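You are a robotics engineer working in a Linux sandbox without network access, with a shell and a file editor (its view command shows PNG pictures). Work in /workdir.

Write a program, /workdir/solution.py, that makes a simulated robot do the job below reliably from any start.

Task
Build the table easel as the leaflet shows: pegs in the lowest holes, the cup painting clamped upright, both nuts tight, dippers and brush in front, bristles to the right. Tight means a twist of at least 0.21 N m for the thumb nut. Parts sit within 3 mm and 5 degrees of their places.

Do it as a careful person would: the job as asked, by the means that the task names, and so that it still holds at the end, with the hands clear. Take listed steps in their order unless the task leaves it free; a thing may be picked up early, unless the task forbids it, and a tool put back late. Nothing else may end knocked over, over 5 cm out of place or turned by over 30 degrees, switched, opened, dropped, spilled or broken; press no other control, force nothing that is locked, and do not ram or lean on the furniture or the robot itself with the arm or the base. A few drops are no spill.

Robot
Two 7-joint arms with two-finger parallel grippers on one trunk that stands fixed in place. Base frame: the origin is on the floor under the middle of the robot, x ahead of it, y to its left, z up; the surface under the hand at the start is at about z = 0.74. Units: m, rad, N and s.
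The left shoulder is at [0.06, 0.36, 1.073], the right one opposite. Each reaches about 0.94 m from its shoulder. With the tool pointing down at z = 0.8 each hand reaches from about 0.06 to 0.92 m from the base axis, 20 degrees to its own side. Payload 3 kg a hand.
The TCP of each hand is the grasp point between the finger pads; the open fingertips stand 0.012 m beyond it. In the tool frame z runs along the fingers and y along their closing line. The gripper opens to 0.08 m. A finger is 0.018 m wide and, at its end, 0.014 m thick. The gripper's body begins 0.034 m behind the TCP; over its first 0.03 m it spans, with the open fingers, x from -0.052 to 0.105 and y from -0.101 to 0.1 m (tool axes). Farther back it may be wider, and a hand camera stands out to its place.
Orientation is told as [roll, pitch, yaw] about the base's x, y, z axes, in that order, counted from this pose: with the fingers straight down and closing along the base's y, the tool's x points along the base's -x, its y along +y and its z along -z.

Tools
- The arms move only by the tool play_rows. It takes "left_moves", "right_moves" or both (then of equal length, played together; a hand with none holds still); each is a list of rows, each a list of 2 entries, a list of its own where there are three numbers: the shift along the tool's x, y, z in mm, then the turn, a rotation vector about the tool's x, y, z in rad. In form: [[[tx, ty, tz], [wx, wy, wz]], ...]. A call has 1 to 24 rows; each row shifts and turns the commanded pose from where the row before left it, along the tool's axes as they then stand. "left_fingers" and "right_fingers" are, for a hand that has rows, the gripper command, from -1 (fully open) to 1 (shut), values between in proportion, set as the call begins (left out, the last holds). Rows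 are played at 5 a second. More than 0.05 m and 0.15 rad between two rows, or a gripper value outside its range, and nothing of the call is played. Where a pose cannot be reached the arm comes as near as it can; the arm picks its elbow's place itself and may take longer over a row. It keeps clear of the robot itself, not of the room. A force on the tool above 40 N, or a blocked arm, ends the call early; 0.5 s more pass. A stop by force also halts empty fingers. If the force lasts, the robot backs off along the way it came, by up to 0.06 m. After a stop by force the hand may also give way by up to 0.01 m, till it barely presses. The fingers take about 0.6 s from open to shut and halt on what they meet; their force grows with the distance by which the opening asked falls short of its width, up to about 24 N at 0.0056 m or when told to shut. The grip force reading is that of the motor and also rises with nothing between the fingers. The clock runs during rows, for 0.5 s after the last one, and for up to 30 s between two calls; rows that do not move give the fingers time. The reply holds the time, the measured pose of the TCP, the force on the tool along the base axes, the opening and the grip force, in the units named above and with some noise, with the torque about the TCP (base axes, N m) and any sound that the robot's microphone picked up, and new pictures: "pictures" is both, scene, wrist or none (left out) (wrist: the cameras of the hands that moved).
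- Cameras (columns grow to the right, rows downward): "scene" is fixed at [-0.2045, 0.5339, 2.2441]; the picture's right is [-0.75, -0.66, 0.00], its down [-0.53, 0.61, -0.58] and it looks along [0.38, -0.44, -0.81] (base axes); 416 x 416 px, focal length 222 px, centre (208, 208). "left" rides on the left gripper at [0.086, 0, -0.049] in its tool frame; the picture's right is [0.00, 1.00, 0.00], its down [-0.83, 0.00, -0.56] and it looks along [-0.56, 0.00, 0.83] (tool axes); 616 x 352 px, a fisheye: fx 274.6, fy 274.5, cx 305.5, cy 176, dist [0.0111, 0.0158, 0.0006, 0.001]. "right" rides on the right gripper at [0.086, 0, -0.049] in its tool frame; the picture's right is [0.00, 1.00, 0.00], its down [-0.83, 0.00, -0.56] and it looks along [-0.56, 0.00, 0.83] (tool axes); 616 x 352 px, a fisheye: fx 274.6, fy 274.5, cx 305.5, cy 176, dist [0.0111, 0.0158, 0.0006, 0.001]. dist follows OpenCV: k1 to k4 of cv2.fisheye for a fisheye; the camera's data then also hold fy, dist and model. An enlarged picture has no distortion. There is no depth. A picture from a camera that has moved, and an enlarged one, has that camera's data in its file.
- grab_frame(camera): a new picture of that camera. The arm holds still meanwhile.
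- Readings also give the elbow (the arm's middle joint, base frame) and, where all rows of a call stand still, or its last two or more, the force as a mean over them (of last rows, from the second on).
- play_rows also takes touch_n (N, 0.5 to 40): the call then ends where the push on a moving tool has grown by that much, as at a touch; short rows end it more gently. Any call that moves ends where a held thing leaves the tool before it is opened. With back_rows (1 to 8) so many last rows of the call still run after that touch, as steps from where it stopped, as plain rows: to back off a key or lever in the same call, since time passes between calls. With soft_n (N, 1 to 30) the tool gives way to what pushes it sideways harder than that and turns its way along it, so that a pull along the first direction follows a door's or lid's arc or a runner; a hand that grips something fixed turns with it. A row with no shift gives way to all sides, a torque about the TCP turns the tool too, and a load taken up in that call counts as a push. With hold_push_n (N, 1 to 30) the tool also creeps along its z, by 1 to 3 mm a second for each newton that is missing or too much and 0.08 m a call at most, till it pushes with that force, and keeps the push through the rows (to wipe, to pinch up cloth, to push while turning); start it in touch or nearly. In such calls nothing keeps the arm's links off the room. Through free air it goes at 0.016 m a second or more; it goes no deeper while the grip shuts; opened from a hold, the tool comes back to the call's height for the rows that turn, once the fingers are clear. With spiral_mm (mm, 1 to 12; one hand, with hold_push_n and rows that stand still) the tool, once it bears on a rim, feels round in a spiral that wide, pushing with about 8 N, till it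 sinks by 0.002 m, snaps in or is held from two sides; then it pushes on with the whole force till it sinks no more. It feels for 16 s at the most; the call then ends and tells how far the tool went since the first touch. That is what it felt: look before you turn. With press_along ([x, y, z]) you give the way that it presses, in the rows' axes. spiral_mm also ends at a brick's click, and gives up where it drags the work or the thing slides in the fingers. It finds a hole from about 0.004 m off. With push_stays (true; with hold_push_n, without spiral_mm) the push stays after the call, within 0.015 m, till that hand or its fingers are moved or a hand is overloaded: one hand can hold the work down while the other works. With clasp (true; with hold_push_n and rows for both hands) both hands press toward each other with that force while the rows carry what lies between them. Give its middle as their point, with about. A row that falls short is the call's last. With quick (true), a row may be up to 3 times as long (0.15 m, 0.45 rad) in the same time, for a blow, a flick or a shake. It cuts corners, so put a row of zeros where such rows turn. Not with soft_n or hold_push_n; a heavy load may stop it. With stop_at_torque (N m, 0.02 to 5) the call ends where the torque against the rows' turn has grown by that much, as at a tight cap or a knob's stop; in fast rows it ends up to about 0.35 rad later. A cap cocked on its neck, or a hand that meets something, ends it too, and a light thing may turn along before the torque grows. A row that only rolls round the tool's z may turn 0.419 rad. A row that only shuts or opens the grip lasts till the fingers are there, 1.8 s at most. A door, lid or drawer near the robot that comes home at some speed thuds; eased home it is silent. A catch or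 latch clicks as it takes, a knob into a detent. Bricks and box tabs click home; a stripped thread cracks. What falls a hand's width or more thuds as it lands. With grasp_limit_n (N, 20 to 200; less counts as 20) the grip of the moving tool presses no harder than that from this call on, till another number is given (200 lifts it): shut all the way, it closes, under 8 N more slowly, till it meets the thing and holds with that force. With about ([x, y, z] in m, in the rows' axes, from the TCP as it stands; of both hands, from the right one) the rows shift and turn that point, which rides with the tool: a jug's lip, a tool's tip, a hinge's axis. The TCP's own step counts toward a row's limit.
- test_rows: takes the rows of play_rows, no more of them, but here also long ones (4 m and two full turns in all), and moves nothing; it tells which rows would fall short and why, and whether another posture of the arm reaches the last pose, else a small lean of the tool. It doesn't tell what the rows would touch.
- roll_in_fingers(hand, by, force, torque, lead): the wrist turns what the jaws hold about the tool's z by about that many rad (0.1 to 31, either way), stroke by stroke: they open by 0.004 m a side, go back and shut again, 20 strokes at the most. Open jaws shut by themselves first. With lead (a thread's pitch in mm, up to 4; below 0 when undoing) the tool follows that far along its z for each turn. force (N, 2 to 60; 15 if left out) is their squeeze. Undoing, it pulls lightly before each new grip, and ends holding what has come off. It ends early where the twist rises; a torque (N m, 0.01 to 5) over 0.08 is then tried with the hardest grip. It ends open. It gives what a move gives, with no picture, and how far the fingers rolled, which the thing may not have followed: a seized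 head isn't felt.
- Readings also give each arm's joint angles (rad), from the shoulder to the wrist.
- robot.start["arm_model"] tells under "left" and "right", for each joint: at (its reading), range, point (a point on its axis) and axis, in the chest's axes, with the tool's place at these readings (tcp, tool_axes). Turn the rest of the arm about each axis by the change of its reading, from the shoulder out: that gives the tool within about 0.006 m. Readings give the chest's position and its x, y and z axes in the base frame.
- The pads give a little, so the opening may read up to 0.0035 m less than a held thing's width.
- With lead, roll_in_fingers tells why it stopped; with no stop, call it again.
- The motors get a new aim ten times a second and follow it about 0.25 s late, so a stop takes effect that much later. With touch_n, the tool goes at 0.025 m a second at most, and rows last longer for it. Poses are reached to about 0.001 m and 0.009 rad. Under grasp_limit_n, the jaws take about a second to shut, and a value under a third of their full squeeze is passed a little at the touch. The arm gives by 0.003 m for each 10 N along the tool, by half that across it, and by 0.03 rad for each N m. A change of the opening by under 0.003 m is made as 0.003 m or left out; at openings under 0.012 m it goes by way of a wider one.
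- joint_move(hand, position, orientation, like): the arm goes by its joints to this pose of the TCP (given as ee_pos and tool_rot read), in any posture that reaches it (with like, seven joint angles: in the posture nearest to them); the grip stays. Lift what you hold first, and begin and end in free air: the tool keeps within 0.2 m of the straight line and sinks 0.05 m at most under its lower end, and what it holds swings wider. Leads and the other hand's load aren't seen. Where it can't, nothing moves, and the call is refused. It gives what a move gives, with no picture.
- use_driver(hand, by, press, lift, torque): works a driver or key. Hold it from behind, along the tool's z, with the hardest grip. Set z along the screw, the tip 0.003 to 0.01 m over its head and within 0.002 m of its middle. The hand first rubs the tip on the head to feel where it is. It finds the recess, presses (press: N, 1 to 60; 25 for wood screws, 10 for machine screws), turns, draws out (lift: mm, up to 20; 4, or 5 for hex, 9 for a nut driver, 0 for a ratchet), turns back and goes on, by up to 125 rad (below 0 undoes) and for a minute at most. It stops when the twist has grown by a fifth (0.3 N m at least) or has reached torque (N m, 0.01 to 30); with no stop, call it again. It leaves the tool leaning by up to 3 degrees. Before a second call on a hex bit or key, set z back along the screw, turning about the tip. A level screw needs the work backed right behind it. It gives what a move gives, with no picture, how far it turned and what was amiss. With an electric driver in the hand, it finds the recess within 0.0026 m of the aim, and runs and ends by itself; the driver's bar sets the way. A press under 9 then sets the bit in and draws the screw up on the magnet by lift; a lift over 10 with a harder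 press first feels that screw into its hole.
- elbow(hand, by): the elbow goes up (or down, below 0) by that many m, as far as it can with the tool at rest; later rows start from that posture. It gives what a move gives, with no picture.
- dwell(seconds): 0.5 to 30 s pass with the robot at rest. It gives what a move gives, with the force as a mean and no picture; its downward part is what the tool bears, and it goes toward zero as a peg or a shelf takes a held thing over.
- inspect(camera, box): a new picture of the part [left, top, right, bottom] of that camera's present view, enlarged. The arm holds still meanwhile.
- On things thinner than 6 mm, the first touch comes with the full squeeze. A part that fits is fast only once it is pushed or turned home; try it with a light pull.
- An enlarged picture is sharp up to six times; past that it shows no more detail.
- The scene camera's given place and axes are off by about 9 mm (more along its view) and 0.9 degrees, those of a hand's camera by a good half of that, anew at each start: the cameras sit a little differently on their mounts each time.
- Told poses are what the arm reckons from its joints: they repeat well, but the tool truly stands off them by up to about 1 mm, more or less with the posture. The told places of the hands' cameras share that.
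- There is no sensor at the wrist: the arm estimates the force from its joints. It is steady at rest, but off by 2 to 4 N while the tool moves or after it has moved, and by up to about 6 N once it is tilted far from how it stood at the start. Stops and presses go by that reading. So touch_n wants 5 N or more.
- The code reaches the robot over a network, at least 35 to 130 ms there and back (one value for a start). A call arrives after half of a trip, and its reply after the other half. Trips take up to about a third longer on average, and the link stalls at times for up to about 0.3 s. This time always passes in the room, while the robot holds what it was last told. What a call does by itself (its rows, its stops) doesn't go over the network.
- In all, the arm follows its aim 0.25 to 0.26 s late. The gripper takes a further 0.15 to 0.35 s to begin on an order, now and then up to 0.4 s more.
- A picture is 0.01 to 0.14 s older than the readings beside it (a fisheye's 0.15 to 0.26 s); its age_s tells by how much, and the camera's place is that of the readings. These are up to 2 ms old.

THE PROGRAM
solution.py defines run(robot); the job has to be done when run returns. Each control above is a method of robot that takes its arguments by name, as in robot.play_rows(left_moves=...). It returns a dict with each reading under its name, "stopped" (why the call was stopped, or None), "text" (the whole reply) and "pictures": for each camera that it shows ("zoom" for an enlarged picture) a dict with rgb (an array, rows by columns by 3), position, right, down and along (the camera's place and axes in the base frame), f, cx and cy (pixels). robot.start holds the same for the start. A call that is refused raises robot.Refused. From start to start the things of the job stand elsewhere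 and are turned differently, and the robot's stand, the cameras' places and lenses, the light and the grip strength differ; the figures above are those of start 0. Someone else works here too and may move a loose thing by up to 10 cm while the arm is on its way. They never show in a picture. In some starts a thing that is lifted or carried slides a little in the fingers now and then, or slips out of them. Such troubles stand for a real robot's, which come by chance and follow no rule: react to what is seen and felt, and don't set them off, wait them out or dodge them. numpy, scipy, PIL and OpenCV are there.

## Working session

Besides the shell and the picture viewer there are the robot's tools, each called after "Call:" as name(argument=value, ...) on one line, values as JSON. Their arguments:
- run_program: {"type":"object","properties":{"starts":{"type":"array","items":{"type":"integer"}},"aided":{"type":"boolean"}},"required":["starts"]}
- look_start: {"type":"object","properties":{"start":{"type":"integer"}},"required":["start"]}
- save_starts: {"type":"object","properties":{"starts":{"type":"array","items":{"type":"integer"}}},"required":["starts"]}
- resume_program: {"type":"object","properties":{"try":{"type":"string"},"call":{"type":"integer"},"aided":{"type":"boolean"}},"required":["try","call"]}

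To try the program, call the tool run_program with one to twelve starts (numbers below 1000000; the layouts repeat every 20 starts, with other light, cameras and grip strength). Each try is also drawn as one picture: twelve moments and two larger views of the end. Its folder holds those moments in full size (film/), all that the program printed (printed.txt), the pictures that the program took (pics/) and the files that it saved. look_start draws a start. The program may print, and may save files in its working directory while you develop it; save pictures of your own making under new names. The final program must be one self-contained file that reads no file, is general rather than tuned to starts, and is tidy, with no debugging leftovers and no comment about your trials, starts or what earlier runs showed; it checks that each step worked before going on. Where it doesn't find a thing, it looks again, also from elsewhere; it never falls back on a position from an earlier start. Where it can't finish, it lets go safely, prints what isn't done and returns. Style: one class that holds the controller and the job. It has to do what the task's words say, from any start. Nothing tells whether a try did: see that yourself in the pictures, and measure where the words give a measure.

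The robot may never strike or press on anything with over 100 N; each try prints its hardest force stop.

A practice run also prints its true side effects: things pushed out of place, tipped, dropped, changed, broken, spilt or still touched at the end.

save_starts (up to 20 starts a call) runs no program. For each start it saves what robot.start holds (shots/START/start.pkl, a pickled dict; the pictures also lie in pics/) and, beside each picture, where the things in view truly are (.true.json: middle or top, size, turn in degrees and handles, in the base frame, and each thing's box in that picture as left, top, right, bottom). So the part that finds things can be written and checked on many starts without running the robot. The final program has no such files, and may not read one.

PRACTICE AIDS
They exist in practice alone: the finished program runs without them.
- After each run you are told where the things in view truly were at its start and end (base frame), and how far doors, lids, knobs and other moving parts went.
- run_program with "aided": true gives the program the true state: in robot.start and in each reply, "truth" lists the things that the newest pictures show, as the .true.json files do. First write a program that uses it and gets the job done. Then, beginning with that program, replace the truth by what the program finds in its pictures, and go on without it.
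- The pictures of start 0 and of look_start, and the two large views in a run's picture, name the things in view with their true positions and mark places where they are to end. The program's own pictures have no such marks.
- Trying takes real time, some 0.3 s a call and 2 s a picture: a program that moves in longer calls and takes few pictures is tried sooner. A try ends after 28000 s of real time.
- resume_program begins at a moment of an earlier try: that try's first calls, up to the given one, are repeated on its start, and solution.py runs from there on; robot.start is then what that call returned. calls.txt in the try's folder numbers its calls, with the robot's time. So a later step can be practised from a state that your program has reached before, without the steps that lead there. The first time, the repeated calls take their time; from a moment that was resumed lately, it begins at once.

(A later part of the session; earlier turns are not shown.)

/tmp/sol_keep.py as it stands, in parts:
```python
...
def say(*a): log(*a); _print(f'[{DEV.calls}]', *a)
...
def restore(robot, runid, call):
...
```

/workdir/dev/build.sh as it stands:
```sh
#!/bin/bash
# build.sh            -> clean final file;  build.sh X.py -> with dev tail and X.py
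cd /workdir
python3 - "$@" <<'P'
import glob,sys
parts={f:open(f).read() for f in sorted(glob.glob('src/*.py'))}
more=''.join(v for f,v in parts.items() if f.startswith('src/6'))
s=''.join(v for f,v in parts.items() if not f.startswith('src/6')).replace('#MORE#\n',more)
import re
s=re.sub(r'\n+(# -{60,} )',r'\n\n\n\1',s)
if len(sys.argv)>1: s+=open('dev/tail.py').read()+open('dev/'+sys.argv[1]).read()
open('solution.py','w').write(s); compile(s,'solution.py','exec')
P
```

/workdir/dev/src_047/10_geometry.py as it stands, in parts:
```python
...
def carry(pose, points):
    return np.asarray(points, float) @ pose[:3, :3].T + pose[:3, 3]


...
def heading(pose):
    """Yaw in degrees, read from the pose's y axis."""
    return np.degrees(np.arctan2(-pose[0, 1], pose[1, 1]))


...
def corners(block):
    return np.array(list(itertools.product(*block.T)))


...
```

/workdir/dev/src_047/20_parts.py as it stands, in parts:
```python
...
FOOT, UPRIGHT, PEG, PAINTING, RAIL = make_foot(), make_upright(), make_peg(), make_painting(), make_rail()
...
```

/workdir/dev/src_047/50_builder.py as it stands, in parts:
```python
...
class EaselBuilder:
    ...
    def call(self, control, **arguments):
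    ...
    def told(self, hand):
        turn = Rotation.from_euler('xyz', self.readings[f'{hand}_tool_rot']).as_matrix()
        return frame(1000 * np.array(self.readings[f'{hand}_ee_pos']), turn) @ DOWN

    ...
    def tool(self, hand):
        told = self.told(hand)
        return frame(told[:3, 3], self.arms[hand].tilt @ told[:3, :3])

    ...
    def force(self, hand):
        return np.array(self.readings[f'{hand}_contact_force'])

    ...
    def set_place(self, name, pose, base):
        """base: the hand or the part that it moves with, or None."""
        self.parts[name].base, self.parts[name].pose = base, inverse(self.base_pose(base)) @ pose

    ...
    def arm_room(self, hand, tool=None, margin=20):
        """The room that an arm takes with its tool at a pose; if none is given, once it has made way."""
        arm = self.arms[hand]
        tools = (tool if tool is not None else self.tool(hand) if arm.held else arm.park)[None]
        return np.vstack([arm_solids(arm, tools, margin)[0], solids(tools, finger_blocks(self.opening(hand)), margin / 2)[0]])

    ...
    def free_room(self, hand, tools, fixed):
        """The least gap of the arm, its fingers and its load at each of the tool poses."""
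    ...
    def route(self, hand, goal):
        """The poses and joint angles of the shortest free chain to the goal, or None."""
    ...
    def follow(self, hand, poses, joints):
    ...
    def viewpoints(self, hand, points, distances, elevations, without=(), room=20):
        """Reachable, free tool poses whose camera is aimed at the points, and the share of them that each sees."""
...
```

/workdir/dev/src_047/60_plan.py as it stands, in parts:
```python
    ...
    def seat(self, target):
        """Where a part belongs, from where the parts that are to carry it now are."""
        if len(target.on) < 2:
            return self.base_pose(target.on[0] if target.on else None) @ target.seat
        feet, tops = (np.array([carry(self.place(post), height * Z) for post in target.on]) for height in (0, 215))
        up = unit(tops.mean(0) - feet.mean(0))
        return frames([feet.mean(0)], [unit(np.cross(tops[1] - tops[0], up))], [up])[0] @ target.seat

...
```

```bash
cd /workdir; sed -n '/TAKE left washer/,/STATE left washer/p' runs/047_start169/log.txt | cut -c1-260; echo; sed -n '/TAKE left nut/,/STATE left nut/p' runs/047_start169/log.txt | cut -c1-220
```

```text
[321] TAKE left washer right 2.0 [ 791.76 -276.62  771.02] [ -0.  -20.   30.1] opening 34
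[322]    went [(670, -7, 1137), (775, -286, 823)] right tcp [ 775. -286.  822.] tw -19 lean 0.16 elbow [ 335. -355. 1248.] side -11 q [-0.02  0.75  0.13  1.75  0.2   0.34 -0.65] t 579.9 dq 0.02
[323]    fit v65 WASHER share 0.83 score 0.82 n 107 change [ 1.57 -0.31 -1.35 -0.25 -0.19 -0.  ]
[323]    obs left washer [ 794.22 -275.53  761.9 ] [-0.08 -0.04 30.1 ]
[324]    play right {'right_fingers': 0.15000000000000002} to [ 782.93 -282.02  799.1 ] err [ 0.17 -0.18  1.  ] [ 0.04 -0.33 -1.82] F [-3.1  0.   1.1] w 34.2
[325]    play right {'touch_n': 7} to [ 791.84 -276.9   770.92] err [ 0.36 -0.1   1.48] [ 0.04 -0.33 -1.82] F [-1.6 -0.5 -0.1] w 34.2
[326]    fingers right 0 20.7 42.9 F [-1.7 -0.5 -0.1]
[327]    play right {} to [ 791.84 -276.9   790.92] err [0.06 0.4  0.88] [ 0.04 -0.33 -1.82] F [-1.5 -1.7 -1.4] w 20.7
[327] PUT left washer
[328]    went [(746, 250, 1106), (410, 403, 1123)] left tcp [ 410.  403. 1122.] tw 38 lean 0.00 elbow [ -65.  344. 1374.] side -1 q [-0.12 -0.65  0.    2.55 -0.    1.24 -0.12] t 590.4 dq 0.01
[330]    went [(792, -276, 792), (528, 97, 1035)] right tcp [ 642.  209. 1035.] tw -44 lean 0.01 elbow [ 256. -172. 1254.] side -2 q [ 0.76  0.73  0.02  1.2  -0.01  0.87 -0.02] t 594.7 dq 0.02
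[331]    play right {} to [ 642.75  209.19 1020.19] err [ 0.45 -0.79 -0.19] [-1.26  1.38 -0.49] F [-2.4 -0.9  0.8] w 20.7
[332]    fit v66 WASHER share 0.90 score 0.84 n 71 change [ 3.02  0.21  0.09 -0.04  0.13  0.01]
[332]    fit v66 UPRIGHT share 0.70 score 0.60 n 44 change [ 1.08 -0.31  0.   -0.04  0.56 -0.  ]
[332]    obs left washer [ 645.35  210.66 1010.12] [-0.21  0.34 45.52]
[332]    obs left upright [646.11 210.37 756.7 ] [-0.06 -0.05 30.46]
[332]    gap [2.36 2.56 1.07] off [-0.3   0.36 26.43]
[334]    went [(410, 403, 1122), (485, 381, 1158)] left tcp [ 645.  389. 1158.] tw -58 lean 0.42 elbow [ 175.  381. 1378.] side -2 q [-0.14  0.11 -0.05  1.73  0.45  1.41 -1.86] t 601.8 dq 0.06
[335]    fit v67 WASHER share 0.73 score 0.69 n 62 change [-0.2  -0.24  0.62  0.17 -0.78 -0.03]
[335]    fit v67 UPRIGHT share 0.89 score 0.69 n 61 change [-0.33  0.19  0.    0.05 -0.17  0.2 ]
[335]    obs left washer [ 645.3   210.86 1010.43] [-0.2   0.08 45.51]
[335]    obs left upright [645.84 210.14 756.7 ] [ 0.01 -0.24 30.47]
[335]    gap [0.46 0.88 0.9 ] off [ 0.95  0.91 26.74]
[337]    went [(645, 389, 1270), (665, 285, 1226)] left tcp [ 665.  286. 1226.] tw -51 lean 0.07 elbow [ 190.  344. 1372.] side 3 q [ 0.07  0.16  0.08  1.47 -0.08  1.5  -1.67] t 605.2 dq 0.08
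[338]    fit v68 WASHER share 0.80 score 0.75 n 73 change [-0.32 -0.74 -1.13  0.03 -0.64 -0.  ]
[338]    fit v68 UPRIGHT share 0.81 score 0.71 n 133 change [ 0.18 -0.99  1.92 -0.45  0.31  0.14]
[338]    obs left washer [ 645.13  210.68 1010.46] [-0.2   0.01 45.4 ]
[338]    obs left upright [645.98 209.91 756.74] [-0.07 -0.21 30.47]
[338]    gap [0.38 0.82 0.81] off [ 0.58  0.78 26.72]
[341]    went [(665, 286, 1270), (630, 409, 1270)] left tcp [ 700.  415. 1106.] tw -83 lean 0.57 elbow [ 277.  423. 1309.] side 3 q [-0.28  0.51  0.01  1.31  0.6   1.71 -2.14] t 610.6 dq 0.07
[342]    fit v69 WASHER share 0.88 score 0.79 n 75 change [-0.29  0.14 -0.4   0.29 -0.37 -0.05]
[342]    fit v69 UPRIGHT share 0.83 score 0.67 n 62 change [ 0.2   0.18  0.   -0.05 -0.01  0.21]
[342]    obs left washer [ 645.31  211.31 1010.52] [-0.19 -0.12 45.5 ]
[342]    obs left upright [645.98 209.94 756.74] [-0.07 -0.21 30.48]
[342]    gap [0.35 0.82 0.77] off [ 1.05  1.21 26.78]
[343]    went [(700, 415, 1106), (495, 361, 1107)] left tcp [ 495.  361. 1106.] tw -9 lean 0.57 elbow [ -40.  379. 1383.] side 46 q [ 0.05 -0.56 -0.17  2.68  0.75  0.69 -1.41] t 613.8 dq 0.02
[344]    fit v70 WASHER share 0.88 score 0.84 n 20 change [-1.11 -0.08  0.05 -0.06  0.03  0.01]
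[344]    fit v70 UPRIGHT share 0.77 score 0.75 n 67 change [-0.78 -0.56  1.41  0.24  0.03 -0.17]
[344]    obs left washer [ 644.92  211.15 1009.8 ] [-0.19  0.06 45.5 ]
[344]    obs left upright [645.93 210.1  757.21] [ 0.05 -0.31 30.47]
[344]    INHAND left washer [-0.37 -0.11  0.03 -0.02  0.1   0.02]
[345]    play right {} to [ 642.72  207.22 1018.59] err [ 0.48 -0.42  0.11] [ 1.05 -2.52  0.59] F [-1.6 -0.1 -0.2] w 20.7
[346]    slide right {} by [-0.49  0.42 -4.12] left [ 0.21  0.62 -0.12] F [-1.6  0.5 -0.2] w 20.7
[347]    slide right {'touch_n': 6} by [  0.27   0.67 -14.12] left [-0.23 -0.23 -0.02] F [-2.1 -1.2  1. ] w 20.7
[348]    fingers right 34 33.7 0.0 F [-2.2 -1.   0.9]
[349]    slide right {} by [-0.38 -0.35 34.98] left [0.02 0.25 0.18] F [-0.8 -0.5 -0.4] w 33.7
[349]    gap [3.64 3.09 2.26] off [ 0. -0. -0.]
[350]    went [(643, 207, 1035), (410, -403, 1123)] right tcp [ 409. -403. 1123.] tw -38 lean 0.00 elbow [ -65. -345. 1374.] side -1 q [-0.12 -0.65 -0.    2.55  0.    1.25 -0.13] t 625.5 dq 0.0
[351]    went [(495, 361, 1106), (600, 287, 1138)] left tcp [ 601.  287. 1138.] tw -10 lean 0.16 elbow [ 108.  354. 1396.] side -2 q [ 0.04 -0.11  0.05  2.05  0.18  1.1  -1.03] t 627.3 dq 0.06
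[352]    fit v71 WASHER share 0.85 score 0.83 n 95 change [ 0.7   1.78  0.08  0.41 -0.31  0.  ]
[352]    fit v71 UPRIGHT share 0.77 score 0.64 n 42 change [ 0.09 -0.27  0.    0.23  0.03 -0.06]
[352]    obs left washer [645.06 210.14 983.64] [ 0.14 -0.45 30.47]
[352]    obs left upright [645.95 210.07 757.21] [ 0.07 -0.29 30.47]
[352]   off seat [ 0.41  0.8  -0.57  0.07 -0.16  0.  ]
[352] === STATE left washer robot time 627.3 real 943

[387] TAKE left nut left 2.9 [706.1  -86.11 769.76] [  0. -15.  15.] opening 40
[389]    went [(724, 124, 1150), (635, -49, 970)] left tcp [693. -90. 823.] tw 98 lean 0.21 elbow [ 299.  169. 1187.] side 0 q [ 0.69  0.96 -0.06  1.29 -0.24  0.75  1.09] t 839.1 dq 0.02
[390]    fit v78 NUT share 0.90 score 0.87 n 129 change [-0.99  0.46  2.43 -0.04  1.02 -0.  ]
[390]    obs left nut [708.87 -84.96 752.3 ] [-0.03  0.55 15.  ]
[391]    play left {'left_fingers': 0.0} to [700.05 -87.3  799.13] err [ 0.65 -0.2   0.27] [ 0.1  -0.08 -5.66] F [-1.2  0.6  0. ] w 39.5
[392]    play left {'touch_n': 7} to [707.29 -85.38 770.08] err [ 0.11 -0.02  0.92] [-1.9  -0.07 -5.66] F [-0.5 -0.5  0.4] w 39.5
[393]    fingers left 0 26.5 43.1 F [-0.6 -0.5  0.5]
[394]    play left {} to [707.29 -85.38 800.08] err [0.31 0.08 0.02] [-1.9  -0.07 -5.66] F [-0.6 -0.5 -0.5] w 26.5
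[394] PUT left nut
[396]    went [(576, 5, 1070), (643, 209, 1044)] left tcp [ 643.  210. 1044.] tw 46 lean 0.01 elbow [ 162.  330. 1382.] side -3 q [ 0.4   0.07 -0.14  2.13  0.    0.68  0.01] t 852.0 dq 0.14
[397]    play left {} to [ 643.19  209.53 1028.68] err [0.01 0.07 0.22] [ 2.24 -4.78  6.28] F [ 0.2  0.7 -2. ] w 26.5
[398]    fit v79 NUT share 0.96 score 0.93 n 78 change [-0.9  -0.25  1.04 -0.02 -0.33  0.  ]
[398]    fit v79 UPRIGHT share 0.81 score 0.66 n 33 change [-0.68  0.43  0.   -0.33 -0.31 -0.01]
[398]    obs left nut [ 644.98  209.11 1011.1 ] [  0.23  -0.76 -14.91]
[398]    obs left upright [645.81 210.07 757.21] [ 0.01 -0.34 30.47]
[398]    gap [3.16 1.01 1.06] off [ 0.32 -0.35 23.89]
[399]    went [(410, -403, 1123), (645, -2, 1108)] right tcp [ 645.   -2. 1107.] tw 19 lean 0.61 elbow [ 212. -299. 1356.] side 3 q [ 0.33  0.27  0.1   1.75  0.78  0.96 -1.57] t 856.4 dq 0.04
[400]    fingers right 80.0 80.0 0.1 F [-3.  -0.6  0.6]
[401]    fit v80 NUT share 0.74 score 0.70 n 47 change [ 0.96 -0.44 -0.72 -0.21 -0.45  0.03]
[401]    fit v80 UPRIGHT share 0.80 score 0.65 n 45 change [ 0.24 -0.    0.   -0.14 -0.    0.27]
[401]    obs left nut [ 645.54  208.84 1010.62] [  0.22  -0.86 -14.9 ]
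[401]    obs left upright [645.81 210.09 757.21] [-0.03 -0.39 30.48]
[401]    gap [0.49 0.5  0.89] off [ 0.88 -1.08 23.41]
[402]    went [(645, -2, 1107), (441, 5, 1128)] right tcp [ 441.    6. 1128.] tw -43 lean 0.02 elbow [  41. -379. 1398.] side -1 q [ 0.77 -0.34 -0.    2.57  0.06  0.19 -0.08] t 860.6 dq 0.02
[403]    fit v81 NUT share 0.74 score 0.69 n 49 change [-0.84 -0.37 -1.14 -0.13  0.39  0.02]
[403]    fit v81 UPRIGHT share 0.81 score 0.79 n 58 change [ 0.1  -0.25  0.48 -0.05  0.11 -0.09]
[403]    obs left nut [ 645.58  208.92 1009.69] [  0.21  -0.91 -14.9 ]
[403]    obs left upright [646.01 209.92 757.66] [-0.01 -0.34 30.48]
[403]    gap [0.4  0.4  0.44] off [ 0.63 -0.67 22.02]
[403]    INHAND left nut [-0.25  0.    0.76  0.01 -0.49 -0.02]
[404]    play left {} to [ 642.43  209.68 1027.8 ] err [-0.13  0.42 -0.2 ] [ 1.16 -2.62  6.23] F [-0.8 -1.   0.2] w 26.5
[405]    slide left {} by [ 0.1  -0.39 -3.8 ] left [0.4  0.61 0.2 ] F [-1.6 -2.3 -2.6] w 26.5
[406]    slide left {'touch_n': 6} by [ 0.45  0.64 -8.8 ] left [-0.25  0.04 -0.2 ] F [-1.1 -1.1  1. ] w 26.5
[407]    slide left {'touch_n': 7.0} by [-0.21  0.06 -7.7 ] left [-0.71 -0.14 -3.3 ] F [-1.  -0.1  5.7] w 26.5
[408]    slide left {} by [-0.01 -0.    1.65] left [ 0.09 -0.    1.55] F [-0.4 -0.5  3. ] w 26.5
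[409]    fingers left 40 39.5 0.0 F [-0.5  0.6  0.3]
[410]    slide left {} by [-0.8  -0.25 34.1 ] left [-0.5  -0.05 -0.2 ] F [ 0.4 -0.2 -0.8] w 39.5
[411]    went [(643, 210, 1044), (645, 209, 1045)] left tcp [ 644.  209. 1044.] tw 45 lean 0.01 elbow [ 196.  325. 1368.] side 0 q [ 0.25  0.19  0.    1.9  -0.01  1.06  0.01] t 872.6 dq 0.01
[412]    fingers left 80.0 79.60000000000001 0.1 F [-0.6 -0.6 -0.2]
[413]    fit v82 NUT share 0.82 score 0.79 n 128 change [-2.02  1.16  2.65  0.67  0.67 -0.  ]
[413]    obs left nut [645.38 208.93 991.6 ] [ 0.05 -0.34 30.  ]
[414]    play left {'left_fingers': 0.0} to [ 645.38  208.93 1012.66] err [-0.68 -0.43  0.14] [1.91 1.74 0.01] F [-1.7  0.1 -0.1] w 39.5
[415]    >> roll_in_fingers fingers rolled: 17.0
[415]    >> roll_in_fingers strokes: 7
[416]    play left {'left_fingers': 0.0} to [ 645.38  208.93 1009.95] err [-0.08 -0.43 -0.35] [-5.28  2.02 -0.19] F [-2.8 -1.1 -0.1] w 41.5
[417]    >> roll_in_fingers fingers rolled: 17.0
[417]    >> roll_in_fingers strokes: 7
[418]    play left {'left_fingers': 0.0} to [ 645.38  208.93 1007.25] err [ 0.22 -0.53 -0.15] [-0.06  4.27  1.05] F [-1.1  0.8 -0.9] w 41.5
[419]    >> roll_in_fingers fingers rolled: 16.581
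[419]    >> roll_in_fingers strokes: 6
[420]    play left {'left_fingers': 0.0} to [ 645.38  208.93 1006.66] err [ 0.52  0.67 -0.26] [-1.83  0.22  0.01] F [-1.  -1.6  0.7] w 41.5
[421]    >> roll_in_fingers fingers rolled: 5.428
[421]    >> roll_in_fingers strokes: 4
[421]    >> roll_in_fingers stopped: the twist at the wrist rose to the torque asked for
[421]    STOP the twist at the wrist rose to the torque asked for
[422]    play left {} to [ 645.6  209.2 1040.8] err [-0.2 -0.2 -0. ] [-1.  0. -0.] F [-0.6  0.7 -1.2] w 41.2
[422]    gap [3.79 3.19 2.27] off [ 0. -0. -0.]
[423]    went [(645, 209, 1041), (645, 299, 1151)] left tcp [ 645.  300. 1151.] tw -43 lean 0.19 elbow [ 165.  356. 1382.] side -0 q [-0.01  0.07  0.06  1.78  0.2   1.28 -1.58] t 1111.0 dq 0.05
[424]    fingers left 80.0 80.0 0.0 F [-1.4  1.  -1.2]
[425]    fit v83 NUT share 0.82 score 0.78 n 129 change [ 3.45  3.38 -0.26  0.95 -0.63  0.  ]
[425]    fit v83 UPRIGHT share 0.82 score 0.66 n 23 change [ 0.92  0.27  0.   -0.17  0.26  0.14]
[425]    obs left nut [645.58 211.05 986.19] [ 0.31 -0.63 30.48]
[425]    obs left upright [646.11 209.95 757.66] [ 0.   -0.18 30.48]
[425]   off seat [ 0.82  1.21 -1.47  0.31 -0.44 -0.  ]
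[425] === STATE left nut robot time 1112.2 real 1954
```

```bash
cd /workdir; cat dev/v.py; python3 dev/v.py 047_start169 '[66,69,71,72,76,77,79,80,81,82,83,84]' 4 420 nofit; grep -n "heard" runs/047_start169/log.txt | head; cat runs/047_start169/printed.txt | tail -5
```

```text
"""python3 dev/v.py RUN 'idx list' cols cell [nofit|crop|name]  -> /tmp/a.png with the fits drawn"""
import sys
exec(open('/workdir/dev/off.py').read())
def lv(run,i):
    d=pickle.load(open(glob.glob(f'/workdir/runs/{run}*/v{i:03d}.pkl')[0],'rb'));v=Record(**d)
    v.image=d['image'].astype(np.float32)/255;v.rgb=(v.image**2*255);return v
def drawv(v,fits,k=2,crop=False):
    im=cv2.resize(np.ascontiguousarray((v.image[...,::-1]**1.5*255).astype(np.uint8)),None,fx=k,fy=k,interpolation=cv2.INTER_CUBIC);A=[]
    for f in fits:
        u,n,_,_=outline(globals()[f['name']],f['pose'],v,f.get('cover',()))
        if not len(u): continue
        s,o=edge_profile(v,u,n,5);s=widened(s,o,.8)[0][:,10];A.append(u)
        for a,b in zip(u,s): cv2.circle(im,tuple(np.round((a+.5)*k-.5).astype(int)),1,(0,255,0) if b>.4 else (0,0,255),-1)
    if crop and A:
        A=np.vstack(A)*k;lo=np.maximum(A.min(0)-40,0).astype(int);hi=(A.max(0)+40).astype(int);im=im[lo[1]:hi[1],lo[0]:hi[0]]
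    return np.ascontiguousarray(im)
if __name__=='__main__' and len(sys.argv)>2:
    a=sys.argv;idx=list(eval(a[2]));mode=a[5] if len(a)>5 else ''
    ims=[]
    for i in idx:
        v=lv(a[1],i);F=[] if mode=='nofit' else v.fits
        if len(F)>6: F=[f for f in F if f['score']>.55]
        ims.append(drawv(v,F,2,mode=='crop'))
    sheet(ims,int(a[3]) if len(a)>3 else 3,int(a[4]) if len(a)>4 else 616,labels=[f'v{i}' for i in idx])
651:[381]    >> roll_in_fingers heard: thud
[450] !!! Trying again: the left dipper is not where it was.
[518] The easel is built.
```

View /tmp/a.png

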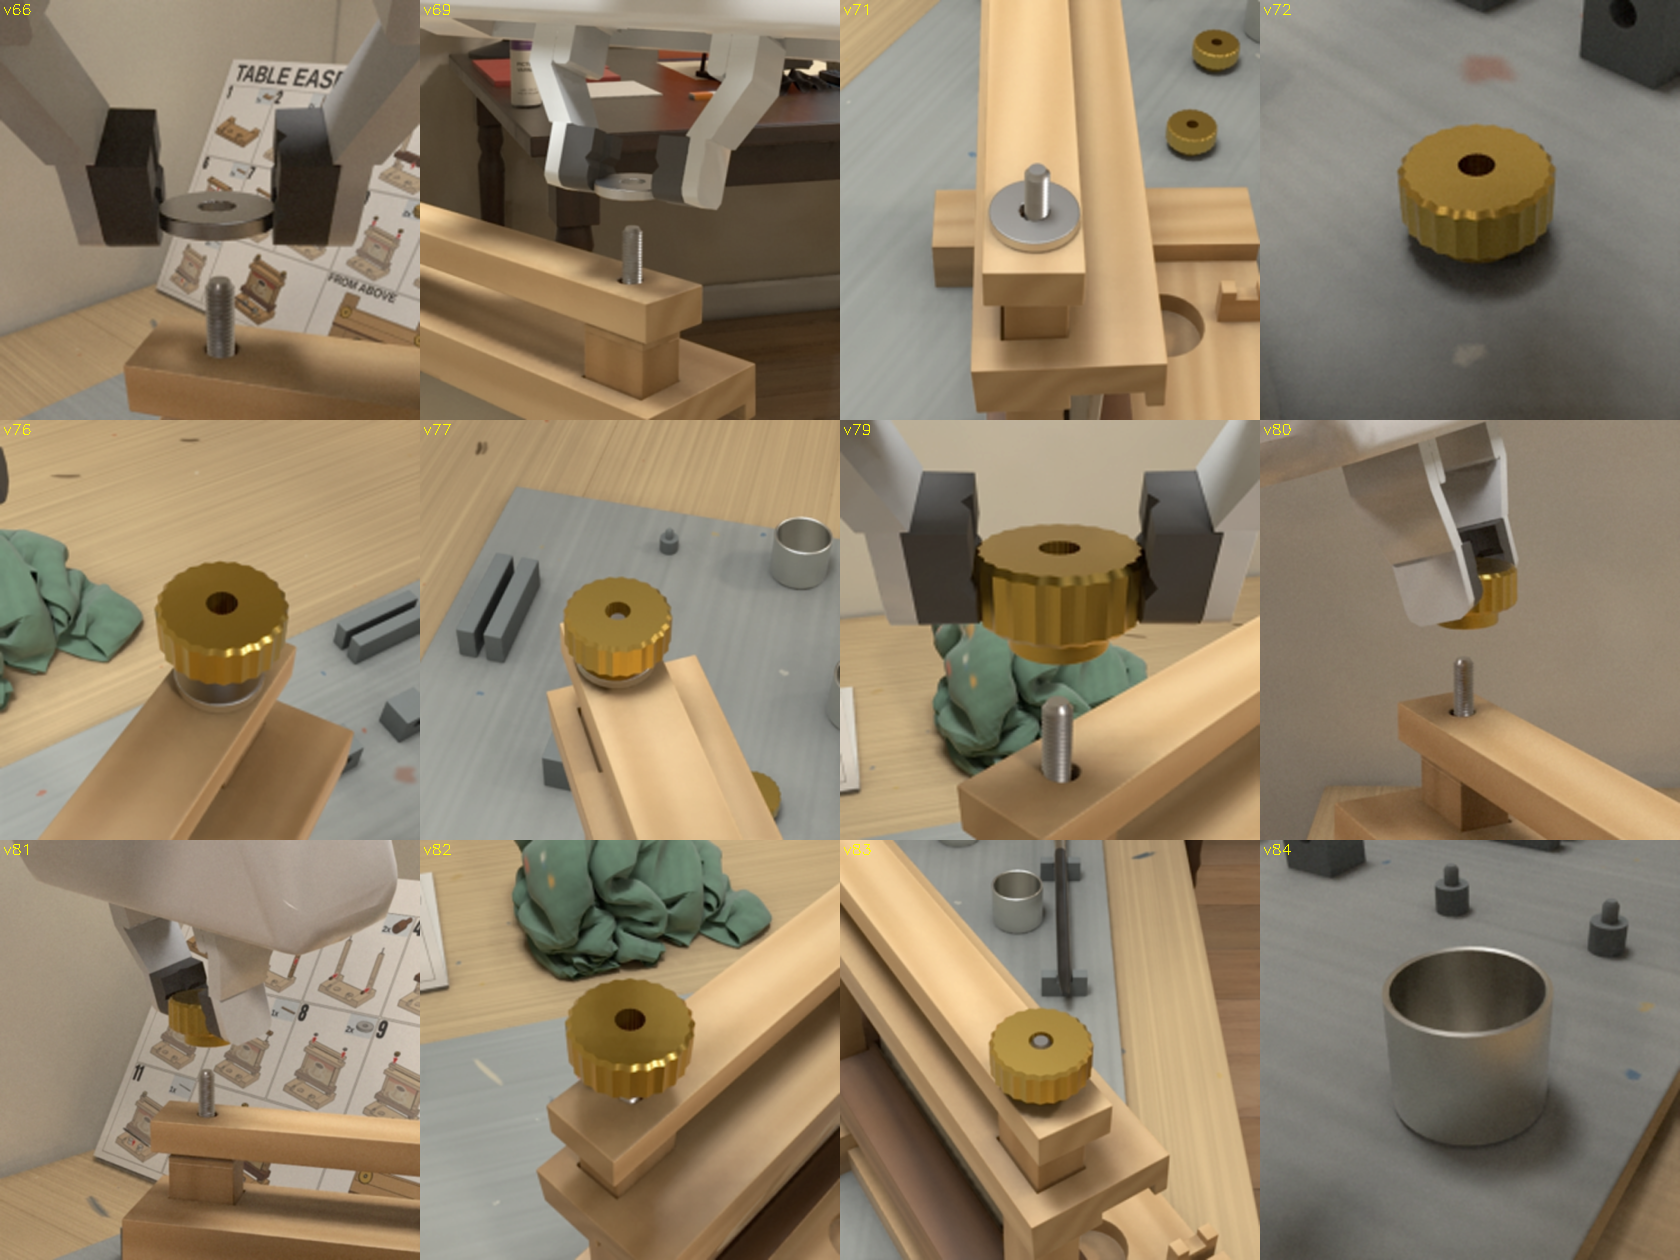

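```bash
cd /workdir; sed -n '/TAKE right nut/,/STATE right nut/p' runs/047_start169/log.txt | cut -c1-220 | tail -42; ls runs/047_start169/film | head -30; sed -n '376,386p' runs/047_start169/calls.txt | cut -c1-250; grep -c heard runs/047*/log.txt; grep heard runs/04[0-7]*/log.txt | grep -v 046 | cut -c1-150
```

```text
[365]    gap [2.65 1.73 0.9 ] off [ 0.52  0.34 23.76]
[366]    went [(692, 242, 1107), (497, 182, 1128)] left tcp [ 497.  182. 1128.] tw 37 lean 0.13 elbow [ -16.  407. 1387.] side 20 q [ 0.48 -0.53 -0.08  2.73  0.19  0.24 -0.3 ] t 648.6 dq 0.0
[367]    fit v75 NUT share 0.79 score 0.77 n 48 change [-0.56 -0.   -0.09 -0.    0.5  -0.  ]
[367]    fit v75 UPRIGHT share 0.78 score 0.75 n 55 change [-0.44  0.19 -1.15 -0.13  0.12 -0.2 ]
[367]    obs right nut [ 746.29   37.19 1011.09] [-0.21 -0.34 30.57]
[367]    obs right upright [747.93  37.45 756.63] [-0.09 -0.26 30.46]
[367]    gap [0.62 0.4  0.5 ] off [-0.41  0.19 24.47]
[367]    INHAND right nut [-0.03  0.08 -0.67 -0.02 -0.24  0.02]
[368]    play right {} to [ 744.3    35.73 1025.24] err [-0.6  -0.13 -0.34] [ 1.99 -1.47 -0.48] F [-0.8  0.3  0.5] w 27.0
[369]    slide right {} by [ 0.58  0.16 -3.66] left [-0.52  0.66 -0.56] F [-1.2  0.6  0.4] w 27.0
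[370]    slide right {'touch_n': 6} by [-0.48  0.66 -9.56] left [ 0.22 -0.44  0.04] F [-1.9 -0.3  1.3] w 27.0
[371]    >> play_rows stopped in row 9 (right hand): the force on the tool changed by as much as was asked; the commanded pose now lies on the row's line, as far along as the tool got
[371]    STOP stopped in row 9 (right hand): the force on the tool changed by as much as was asked; the commanded pose now lies on the row's line, as far along as the tool got
[371]    slide right {'touch_n': 7.0} by [ 0.26 -0.43 -7.46] left [-0.14 -0.83 -5.66] F [-1.5 -0.7  1.7] w 27.0
[372]    fingers right 40 40.0 0.1 F [-1.1 -0.4  0.7]
[373]    slide right {} by [-0.32 -0.86 31.84] left [ 0.08 -0.16  1.14] F [-1.1 -0.8 -0.7] w 40.0
[375]    went [(683, 0, 1041), (410, -403, 1123)] right tcp [ 410. -404. 1122.] tw -38 lean 0.00 elbow [ -65. -345. 1374.] side -1 q [-0.12 -0.65 -0.    2.55  0.    1.24 -0.12] t 662.9 dq 0.0
[376]    went [(497, 182, 1128), (747, 37, 1044)] left tcp [ 746.   37. 1044.] tw 41 lean 0.01 elbow [ 308.  239. 1247.] side -4 q [ 0.47  0.75 -0.05  1.02  0.03  1.36 -0.09] t 666.5 dq 0.05
[377]    fit v76 NUT share 0.84 score 0.81 n 128 change [-1.47  1.59  1.43  0.92  0.37 -0.  ]
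[377]    obs right nut [746.48  37.94 992.8 ] [-0.04 -0.28 30.45]
[378]    play left {'left_fingers': 0.0} to [ 746.48   37.94 1011.63] err [ 0.22 -0.34 -0.63] [1.84 1.77 0.05] F [-1.1  1.4 -1.2] w 39.6
[379]    >> roll_in_fingers fingers rolled: 17.0
[379]    >> roll_in_fingers strokes: 7
[380]    play left {'left_fingers': 0.0} to [ 746.48   37.94 1008.93] err [ 0.22 -0.24 -0.13] [-0.26 -1.91 -0.09] F [-1.7  0.1 -0.3] w 39.3
[381]    >> roll_in_fingers heard: thud
[381]    >> roll_in_fingers fingers rolled: 17.0
[381]    >> roll_in_fingers strokes: 7
[382]    play left {'left_fingers': 0.0} to [ 746.48   37.94 1006.22] err [ 0.22  0.16 -0.72] [-0.98  5.28 -0.  ] F [-0.8  2.5  0.2] w 39.0
[383]    >> roll_in_fingers fingers rolled: 3.176
[383]    >> roll_in_fingers strokes: 3
[383]    >> roll_in_fingers stopped: the twist at the wrist rose to the torque asked for
[383]    STOP the twist at the wrist rose to the torque asked for
[384]    play left {} to [ 746.7   38.1 1039.1] err [-0.2 -0.3 -0.3] [ 2. -0.  0.] F [-2.8 -0.6 -1.1] w 42.5
[384]    gap [3.79 3.19 2.27] off [ 0.  0. -0.]
[385]    went [(746, 38, 1039), (724, 124, 1150)] left tcp [ 724.  125. 1150.] tw -12 lean 0.16 elbow [ 255.  303. 1329.] side 2 q [ 0.26  0.41  0.05  1.32  0.14  1.3  -1.03] t 832.0 dq 0.03
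[386]    fingers left 80.0 79.60000000000001 0.0 F [-1.2  0.9 -0.2]
[387]    fit v77 NUT share 0.76 score 0.74 n 130 change [ 2.19  4.05  3.33  1.25 -0.1   0.  ]
[387]    fit v77 UPRIGHT share 0.00 score 0.00 n 0 change [0. 0. 0. 0. 0. 0.]
[387]    obs right nut [747.4   38.05 986.66] [ 0.34 -0.22 30.46]
[387]    obs right upright [747.93  37.45 756.63] [-0.09 -0.26 30.46]
[387]   off seat [0.88 0.41 0.03 0.44 0.03 0.  ]
[387] === STATE right nut robot time 833.2 real 1411
00_0s.png
01_34s.png
02_89s.png
03_129s.png
04_181s.png
05_256s.png
06_357s.png
07_494s.png
08_733s.png
09_940s.png
10_1128s.png
11_1270s.png
376 666.5 s joint_move
377 666.6 s inspect
378 668.8 s play_rows
379 732.9 s roll_in_fingers
380 734.4 s play_rows
381 799.9 s roll_in_fingers
382 801.4 s play_rows
383 827.7 s roll_in_fingers
384 829.3 s play_rows
385 832.0 s joint_move
386 833.2 s play_rows
runs/047_start160/log.txt:0
runs/047_start162/log.txt:0
runs/047_start164/log.txt:0
runs/047_start166/log.txt:0
runs/047_start167/log.txt:0
runs/047_start168/log.txt:0
runs/047_start169/log.txt:1
runs/047_start170/log.txt:0
runs/047_start171/log.txt:0
runs/047_start173/log.txt:0
runs/047_start177/log.txt:0
runs/047_start178/log.txt:0
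runs/042_start129/log.txt:[350]    >> joint_move heard: thud
runs/047_start169/log.txt:[381]    >> roll_in_fingers heard: thud
```

```bash
cd /workdir; for d in runs/0{39,40,41,42,46,47}_*; do echo "$d: $(grep -h '!!!' $d/log.txt | grep -v 'slipped\|no hand\|not found' | sed 's/.*again: //' | tr '\n' ' ' | cut -c1-230)"; done | grep -v ': $'; cat dev/n1.py
```

```text
runs/040_start42: the right upright stopped 24 mm short. 
runs/040_start46: the left dipper stopped 8 mm short. 
runs/040_start50: the right washer is not where it was put. 
runs/040_start52: the right upright stopped 28 mm short. the rail is not where it was. 
runs/040_start54: the painting stopped 3 mm short. the right dipper is not where it was. 
runs/040_start55: the left dipper is not where it was. 
runs/040_start57: the clamp is not where it was. 
runs/040_start58: the ledge stopped 2 mm short. 
runs/042_start119: the left washer stopped 10 mm short. 
runs/042_start129: the right upright is not where it should be. the painting stopped 7 mm short. 
runs/042_start131: the right nut is not between the fingers. the left nut does not get tight. the left nut is not where it was put. 
runs/042_start133: the left hand did not get there (stopped in row 9 (left hand): the held thing left the tool; the commanded pose is now the measured one). the left nut is not where it was. 
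runs/042_start136: the left nut is not between the fingers. 
runs/046_start141: the left upright is not where it was. the left upright is not where it was. 
runs/046_start143: the right peg is not where it was put. 
runs/046_start148: the left hand did not get there (stopped in row 7 (left hand): the held thing left the tool; the commanded pose is now the measured one). 
runs/046_start157: the foot is not where it was. the left upright is not where it was. the left upright is not where it was. 
runs/047_start162: the painting stopped 14 mm short. 
runs/047_start164: the left nut stopped 6 mm short. 
runs/047_start167: the left peg seems to sit 3 mm off. the right nut is not where it was. 
runs/047_start169: the left dipper is not where it was. 
def run(robot):
    b = restore(robot, '042_start131', 413); h = 'left'
    for k, a in b.arms.items(): a.aim = b.told(k)
    def truth():
        r = b.call('grab_frame', camera=h); t = r['truth']; t = t['things'] if isinstance(t, dict) else t
        nuts = sorted([x for x in t if x['name'] == 'thumb nut'], key=lambda x: -x['centre'][1]); foot = [x for x in t if x['name'] == 'easel foot']
        return f"nut {nuts[0]['centre']} {nuts[0]['yaw']} foot {foot and (foot[0]['centre'], foot[0]['yaw'])}"
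    def tz(): return b.readings[h + '_ft_torque'][2]
    def roll(**k):
        r = b.call('roll_in_fingers', hand=h, lead=1 if k['by'] > 0 else -1, **k); b.arms[h].aim = b.told(h)
        say('roll', k, r['fingers rolled'], r['stopped'], 't', r['time_s'], b.tool(h)[:3, 3], f'{heading(b.tool(h)):.1f}', truth()); return r
    def manual(n, d, back=True):
        b.call('play_rows', left_moves=[STILL], left_fingers=1); b.call('dwell', seconds=1); t0 = tz()
        say('gripped', b.opening(h), b.readings[h + '_grasp_force'], t0, truth())
        for k in range(n):
            b.call('play_rows', left_moves=[[[0, 0, 0], [0, 0, d]], STILL, STILL, STILL, STILL])
            say(f'  turn {heading(b.tool(h)):.1f} tz {tz():.3f} ({tz() - t0:.3f}) F', b.force(h), truth())
        b.call('play_rows', left_moves=[STILL], left_fingers=0); b.call('dwell', seconds=1); say('opened', tz(), truth())
    say(truth(), b.tool(h)[:3, 3])
    roll(by=6, force=40, torque=0.25)
    for tq in (0.27, 0.29, 0.31): roll(by=0.6, force=40, torque=tq)
    for tq in (0.23, 0.25, 0.27, 0.29):
        b.call('play_rows', left_moves=[STILL], left_fingers=1)
        b.call('play_rows', left_moves=[[[0, 0, -0.02], [0, 0, -0.1]]] * 9)
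        b.call('play_rows', left_moves=[STILL], left_fingers=0); say('undone', truth())
        roll(by=1.6, force=40, torque=tq)
    manual(6, 0.04)grep: runs/039_start13/log.txt: No such file or directory
grep: runs/039_start20/log.txt: No such file or directory
grep: runs/039_start22/log.txt: No such file or directory
grep: runs/039_start36/log.txt: No such file or directory
grep: runs/039_start5/log.txt: No such file or directory
grep: runs/039_start9/log.txt: No such file or directory
```

View /workdir/runs/047_start169/film.png

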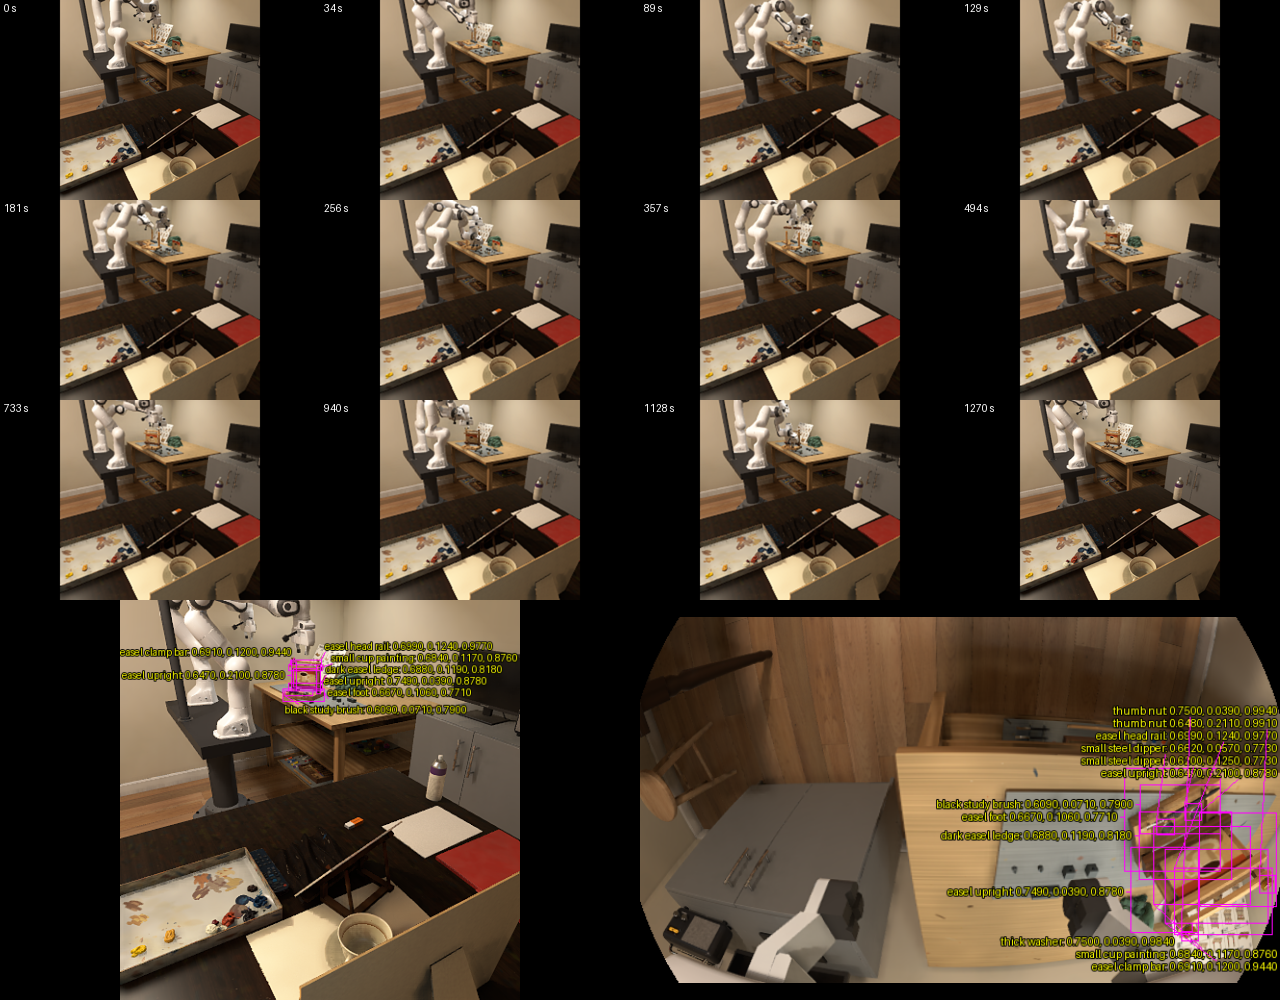

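```bash
cd /workdir; cat > dev/n2.py <<'P'
def run(robot):
    b = restore(robot, '047_start169', 352); h = 'left'
    for k, a in b.arms.items(): a.aim = b.told(k)
    b.set_place('right nut', b.seat(b.parts['right nut']), 'foot')
    b.arms[h].held = None
    def truth():
        r = b.call('grab_frame', camera='right'); t = r['truth']; t = t['things'] if isinstance(t, dict) else t
        return ' '.join(f"{x['name'][-6:]} {x['centre']} {x['yaw']}" for x in t if x['name'] in ('thick washer', 'easel head rail', 'thumb nut'))
    pts = carry(b.seat(b.parts['rail']), corners(RAIL.bounds))
    tools, seen = b.viewpoints('right', pts, (380, 440), (10, 20, 30), b.parts)
    room = b.free_room('right', tools, b.arm_room(h, b.tool(h)))
    i = np.argmax(room - np.linalg.norm((tools - b.tool('right'))[:, :3, 3], axis=1) / 100); say(len(tools), room[i], tools[i][:3, 3])
    b.follow('right', *b.route('right', tools[i]))
    say(truth())
    for k in range(9):
        r = b.call('roll_in_fingers', hand=h, lead=1, by=2.4, force=40, torque=0.28); b.arms[h].aim = b.told(h)
        say('roll', r['fingers rolled'], r['stopped'], 't', r['time_s'], b.tool(h)[:3, 3], f'{heading(b.tool(h)):.1f}', b.force(h), b.readings['left_elbow'], truth())
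        if r['stopped']: break
P
dev/build.sh n2.py
```

```text
(no output)
```

Call:
resume_program(try="047_start169", call=380, aided=true)

```text
start 169: the program ran to its end; ended at 898 s after 20 calls; force stops 0; side effects: none; picture: runs/048_start169/film.png
truly, at the start (base frame, m): easel foot middle [0.699, 0.11, 0.771], turned 0.0 degrees; easel upright middle [0.868, 0.475, 0.877], turned -90.0 degrees; ledge peg middle [0.794, -0.085, 0.768], turned -90.0 degrees; thick washer middle [0.794, -0.215, 0.763], turned -90.0 degrees; small steel dipper middle [0.709, -0.215, 0.767], turned -90.0 degrees; easel upright middle [0.868, 0.375, 0.877], turned -90.0 degrees; ledge peg middle [0.794, -0.145, 0.768], turned -90.0 degrees; thick washer middle [0.794, -0.275, 0.763], turned -90.0 degrees; small steel dipper middle [0.709, -0.275, 0.767], turned -90.0 degrees; dark easel ledge middle [0.627, 0.386, 0.763], turned 80.0 degrees; small cup painting middle [0.879, -0.185, 0.817], turned -90.0 degrees; easel clamp bar middle [0.73, 0.41, 0.761], turned -90.0 degrees; easel head rail middle [0.801, 0.41, 0.758], turned -90.0 degrees; black study brush middle [0.629, -0.176, 0.768], turned -90.0 degrees; thumb nut middle [0.709, -0.085, 0.76], turned -90.0 degrees; thumb nut middle [0.728, -0.164, 0.76], turned -14.0 degrees
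truly, at the end (base frame, m): easel foot middle [0.665, 0.103, 0.771], turned -58.0 degrees; easel upright middle [0.641, 0.206, 0.877], turned 122.0 degrees; ledge peg middle [0.741, 0.033, 0.801], turned -58.0 degrees; thick washer middle [0.747, 0.037, 0.984], turned -75.0 degrees; small steel dipper middle [0.661, -0.166, 0.767], turned -90.0 degrees; easel upright middle [0.747, 0.037, 0.877], turned -58.0 degrees; ledge peg middle [0.635, 0.203, 0.801], turned -58.0 degrees; thick washer middle [0.586, 0.103, 0.771], turned 37.0 degrees; small steel dipper middle [0.709, -0.275, 0.767], turned -90.0 degrees; dark easel ledge middle [0.685, 0.116, 0.818], turned -58.0 degrees; small cup painting middle [0.676, 0.111, 0.876], turned -58.0 degrees; easel clamp bar middle [0.687, 0.117, 0.943], turned -58.0 degrees; easel head rail middle [0.694, 0.121, 0.977], turned -58.0 degrees; black study brush middle [0.629, -0.176, 0.768], turned -90.0 degrees; thumb nut middle [0.709, -0.085, 0.76], turned -90.0 degrees; thumb nut middle [0.747, 0.036, 0.994], turned -40.0 degrees
 None t 754.0 [ 746.5   36.7 1009. ] -122.1 [-2.3  0.6  0.8] [0.3248, 0.265, 1.2392] washer [0.746, 0.037, 0.984] -76.0 washer [0.588, 0.107, 0.771] 36.0 d rail [0.695, 0.123, 0.977] -59.0 mb nut [0.709, -0.085, 0.76] -90.0 mb nut [0.746, 0.037, 0.997] -58.0
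[358] roll 2.409 None t 770.5 [ 747.6   37.4 1008.1] -140.2 [-2.3 -1.  -0.3] [0.3289, 0.2672, 1.2341] washer [0.746, 0.037, 0.985] -76.0 washer [0.588, 0.107, 0.771] 36.0 d rail [0.695, 0.123, 0.977] -59.0 mb nut [0.709, -0.085, 0.76] -90.0 mb nut [0.747, 0.037, 0.996] 164.0
[360] roll 2.409 None t 787.2 [ 747.6   37.2 1007.9] -158.3 [-0.3  0.2 -1. ] [0.3309, 0.27, 1.232] washer [0.747, 0.037, 0.985] -75.0 washer [0.588, 0.107, 0.771] 36.0 d rail [0.695, 0.122, 0.977] -59.0 mb nut [0.709, -0.085, 0.76] -90.0 mb nut [0.747, 0.036, 0.996] 27.0
[362] roll 2.409 None t 802.9 [ 748.    37.6 1007.4] -176.2 [-1.8 -0.7 -0.7] [0.333, 0.273, 1.2301] washer [0.747, 0.037, 0.985] -75.0 washer [0.588, 0.107, 0.771] 36.0 d rail [0.695, 0.123, 0.977] -59.0 mb nut [0.709, -0.085, 0.76] -90.0 mb nut [0.747, 0.036, 0.996] -109.0
[364] roll 2.409 None t 818.7 [ 748.    38.  1007.2] 165.6 [-1.4 -0.2  0.6] [0.3349, 0.2759, 1.2292] washer [0.746, 0.037, 0.985] -75.0 washer [0.588, 0.107, 0.771] 36.0 d rail [0.695, 0.123, 0.977] -59.0 mb nut [0.709, -0.085, 0.76] -90.0 mb nut [0.746, 0.037, 0.995] 114.0
[366] roll 2.409 None t 834.1 [ 748.3   37.8 1007.2] 147.4 [-1.4  0.4  0.6] [0.3361, 0.2801, 1.229] washer [0.747, 0.037, 0.984] -75.0 washer [0.588, 0.107, 0.771] 36.0 d rail [0.695, 0.123, 0.977] -59.0 mb nut [0.709, -0.085, 0.76] -90.0 mb nut [0.747, 0.037, 0.995] -23.0
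[368] roll 2.409 None t 858.0 [ 748.7   37.5 1006.8] -169.2 [-1.7 -1.4  1.6] [0.332, 0.271, 1.231] washer [0.747, 0.037, 0.985] -75.0 washer [0.588, 0.107, 0.771] 36.0 d rail [0.695, 0.123, 0.977] -59.0 mb nut [0.709, -0.085, 0.76] -90.0 mb nut [0.746, 0.036, 0.995] -157.0
[370] roll 2.409 None t 873.8 [ 749.1   38.  1006.3] 173.2 [-0.1 -0.2 -1. ] [0.3331, 0.275, 1.2299] washer [0.747, 0.036, 0.985] -75.0 washer [0.588, 0.107, 0.771] 36.0 d rail [0.695, 0.122, 0.977] -59.0 mb nut [0.709, -0.085, 0.76] -90.0 mb nut [0.746, 0.036, 0.994] 67.0
[372] roll 1.606 the twist at the wrist rose to the torque asked for t 897.9 [ 748.5   37.8 1005.6] -115.1 [-1.6 -0.8  0.1] [0.325, 0.2609, 1.2361] washer [0.747, 0.037, 0.984] -75.0 washer [0.586, 0.103, 0.771] 37.0 d rail [0.694, 0.121, 0.977] -58.0 mb nut [0.709, -0.085, 0.76] -90.0 mb nut [0.747, 0.036, 0.994] -40.0
```

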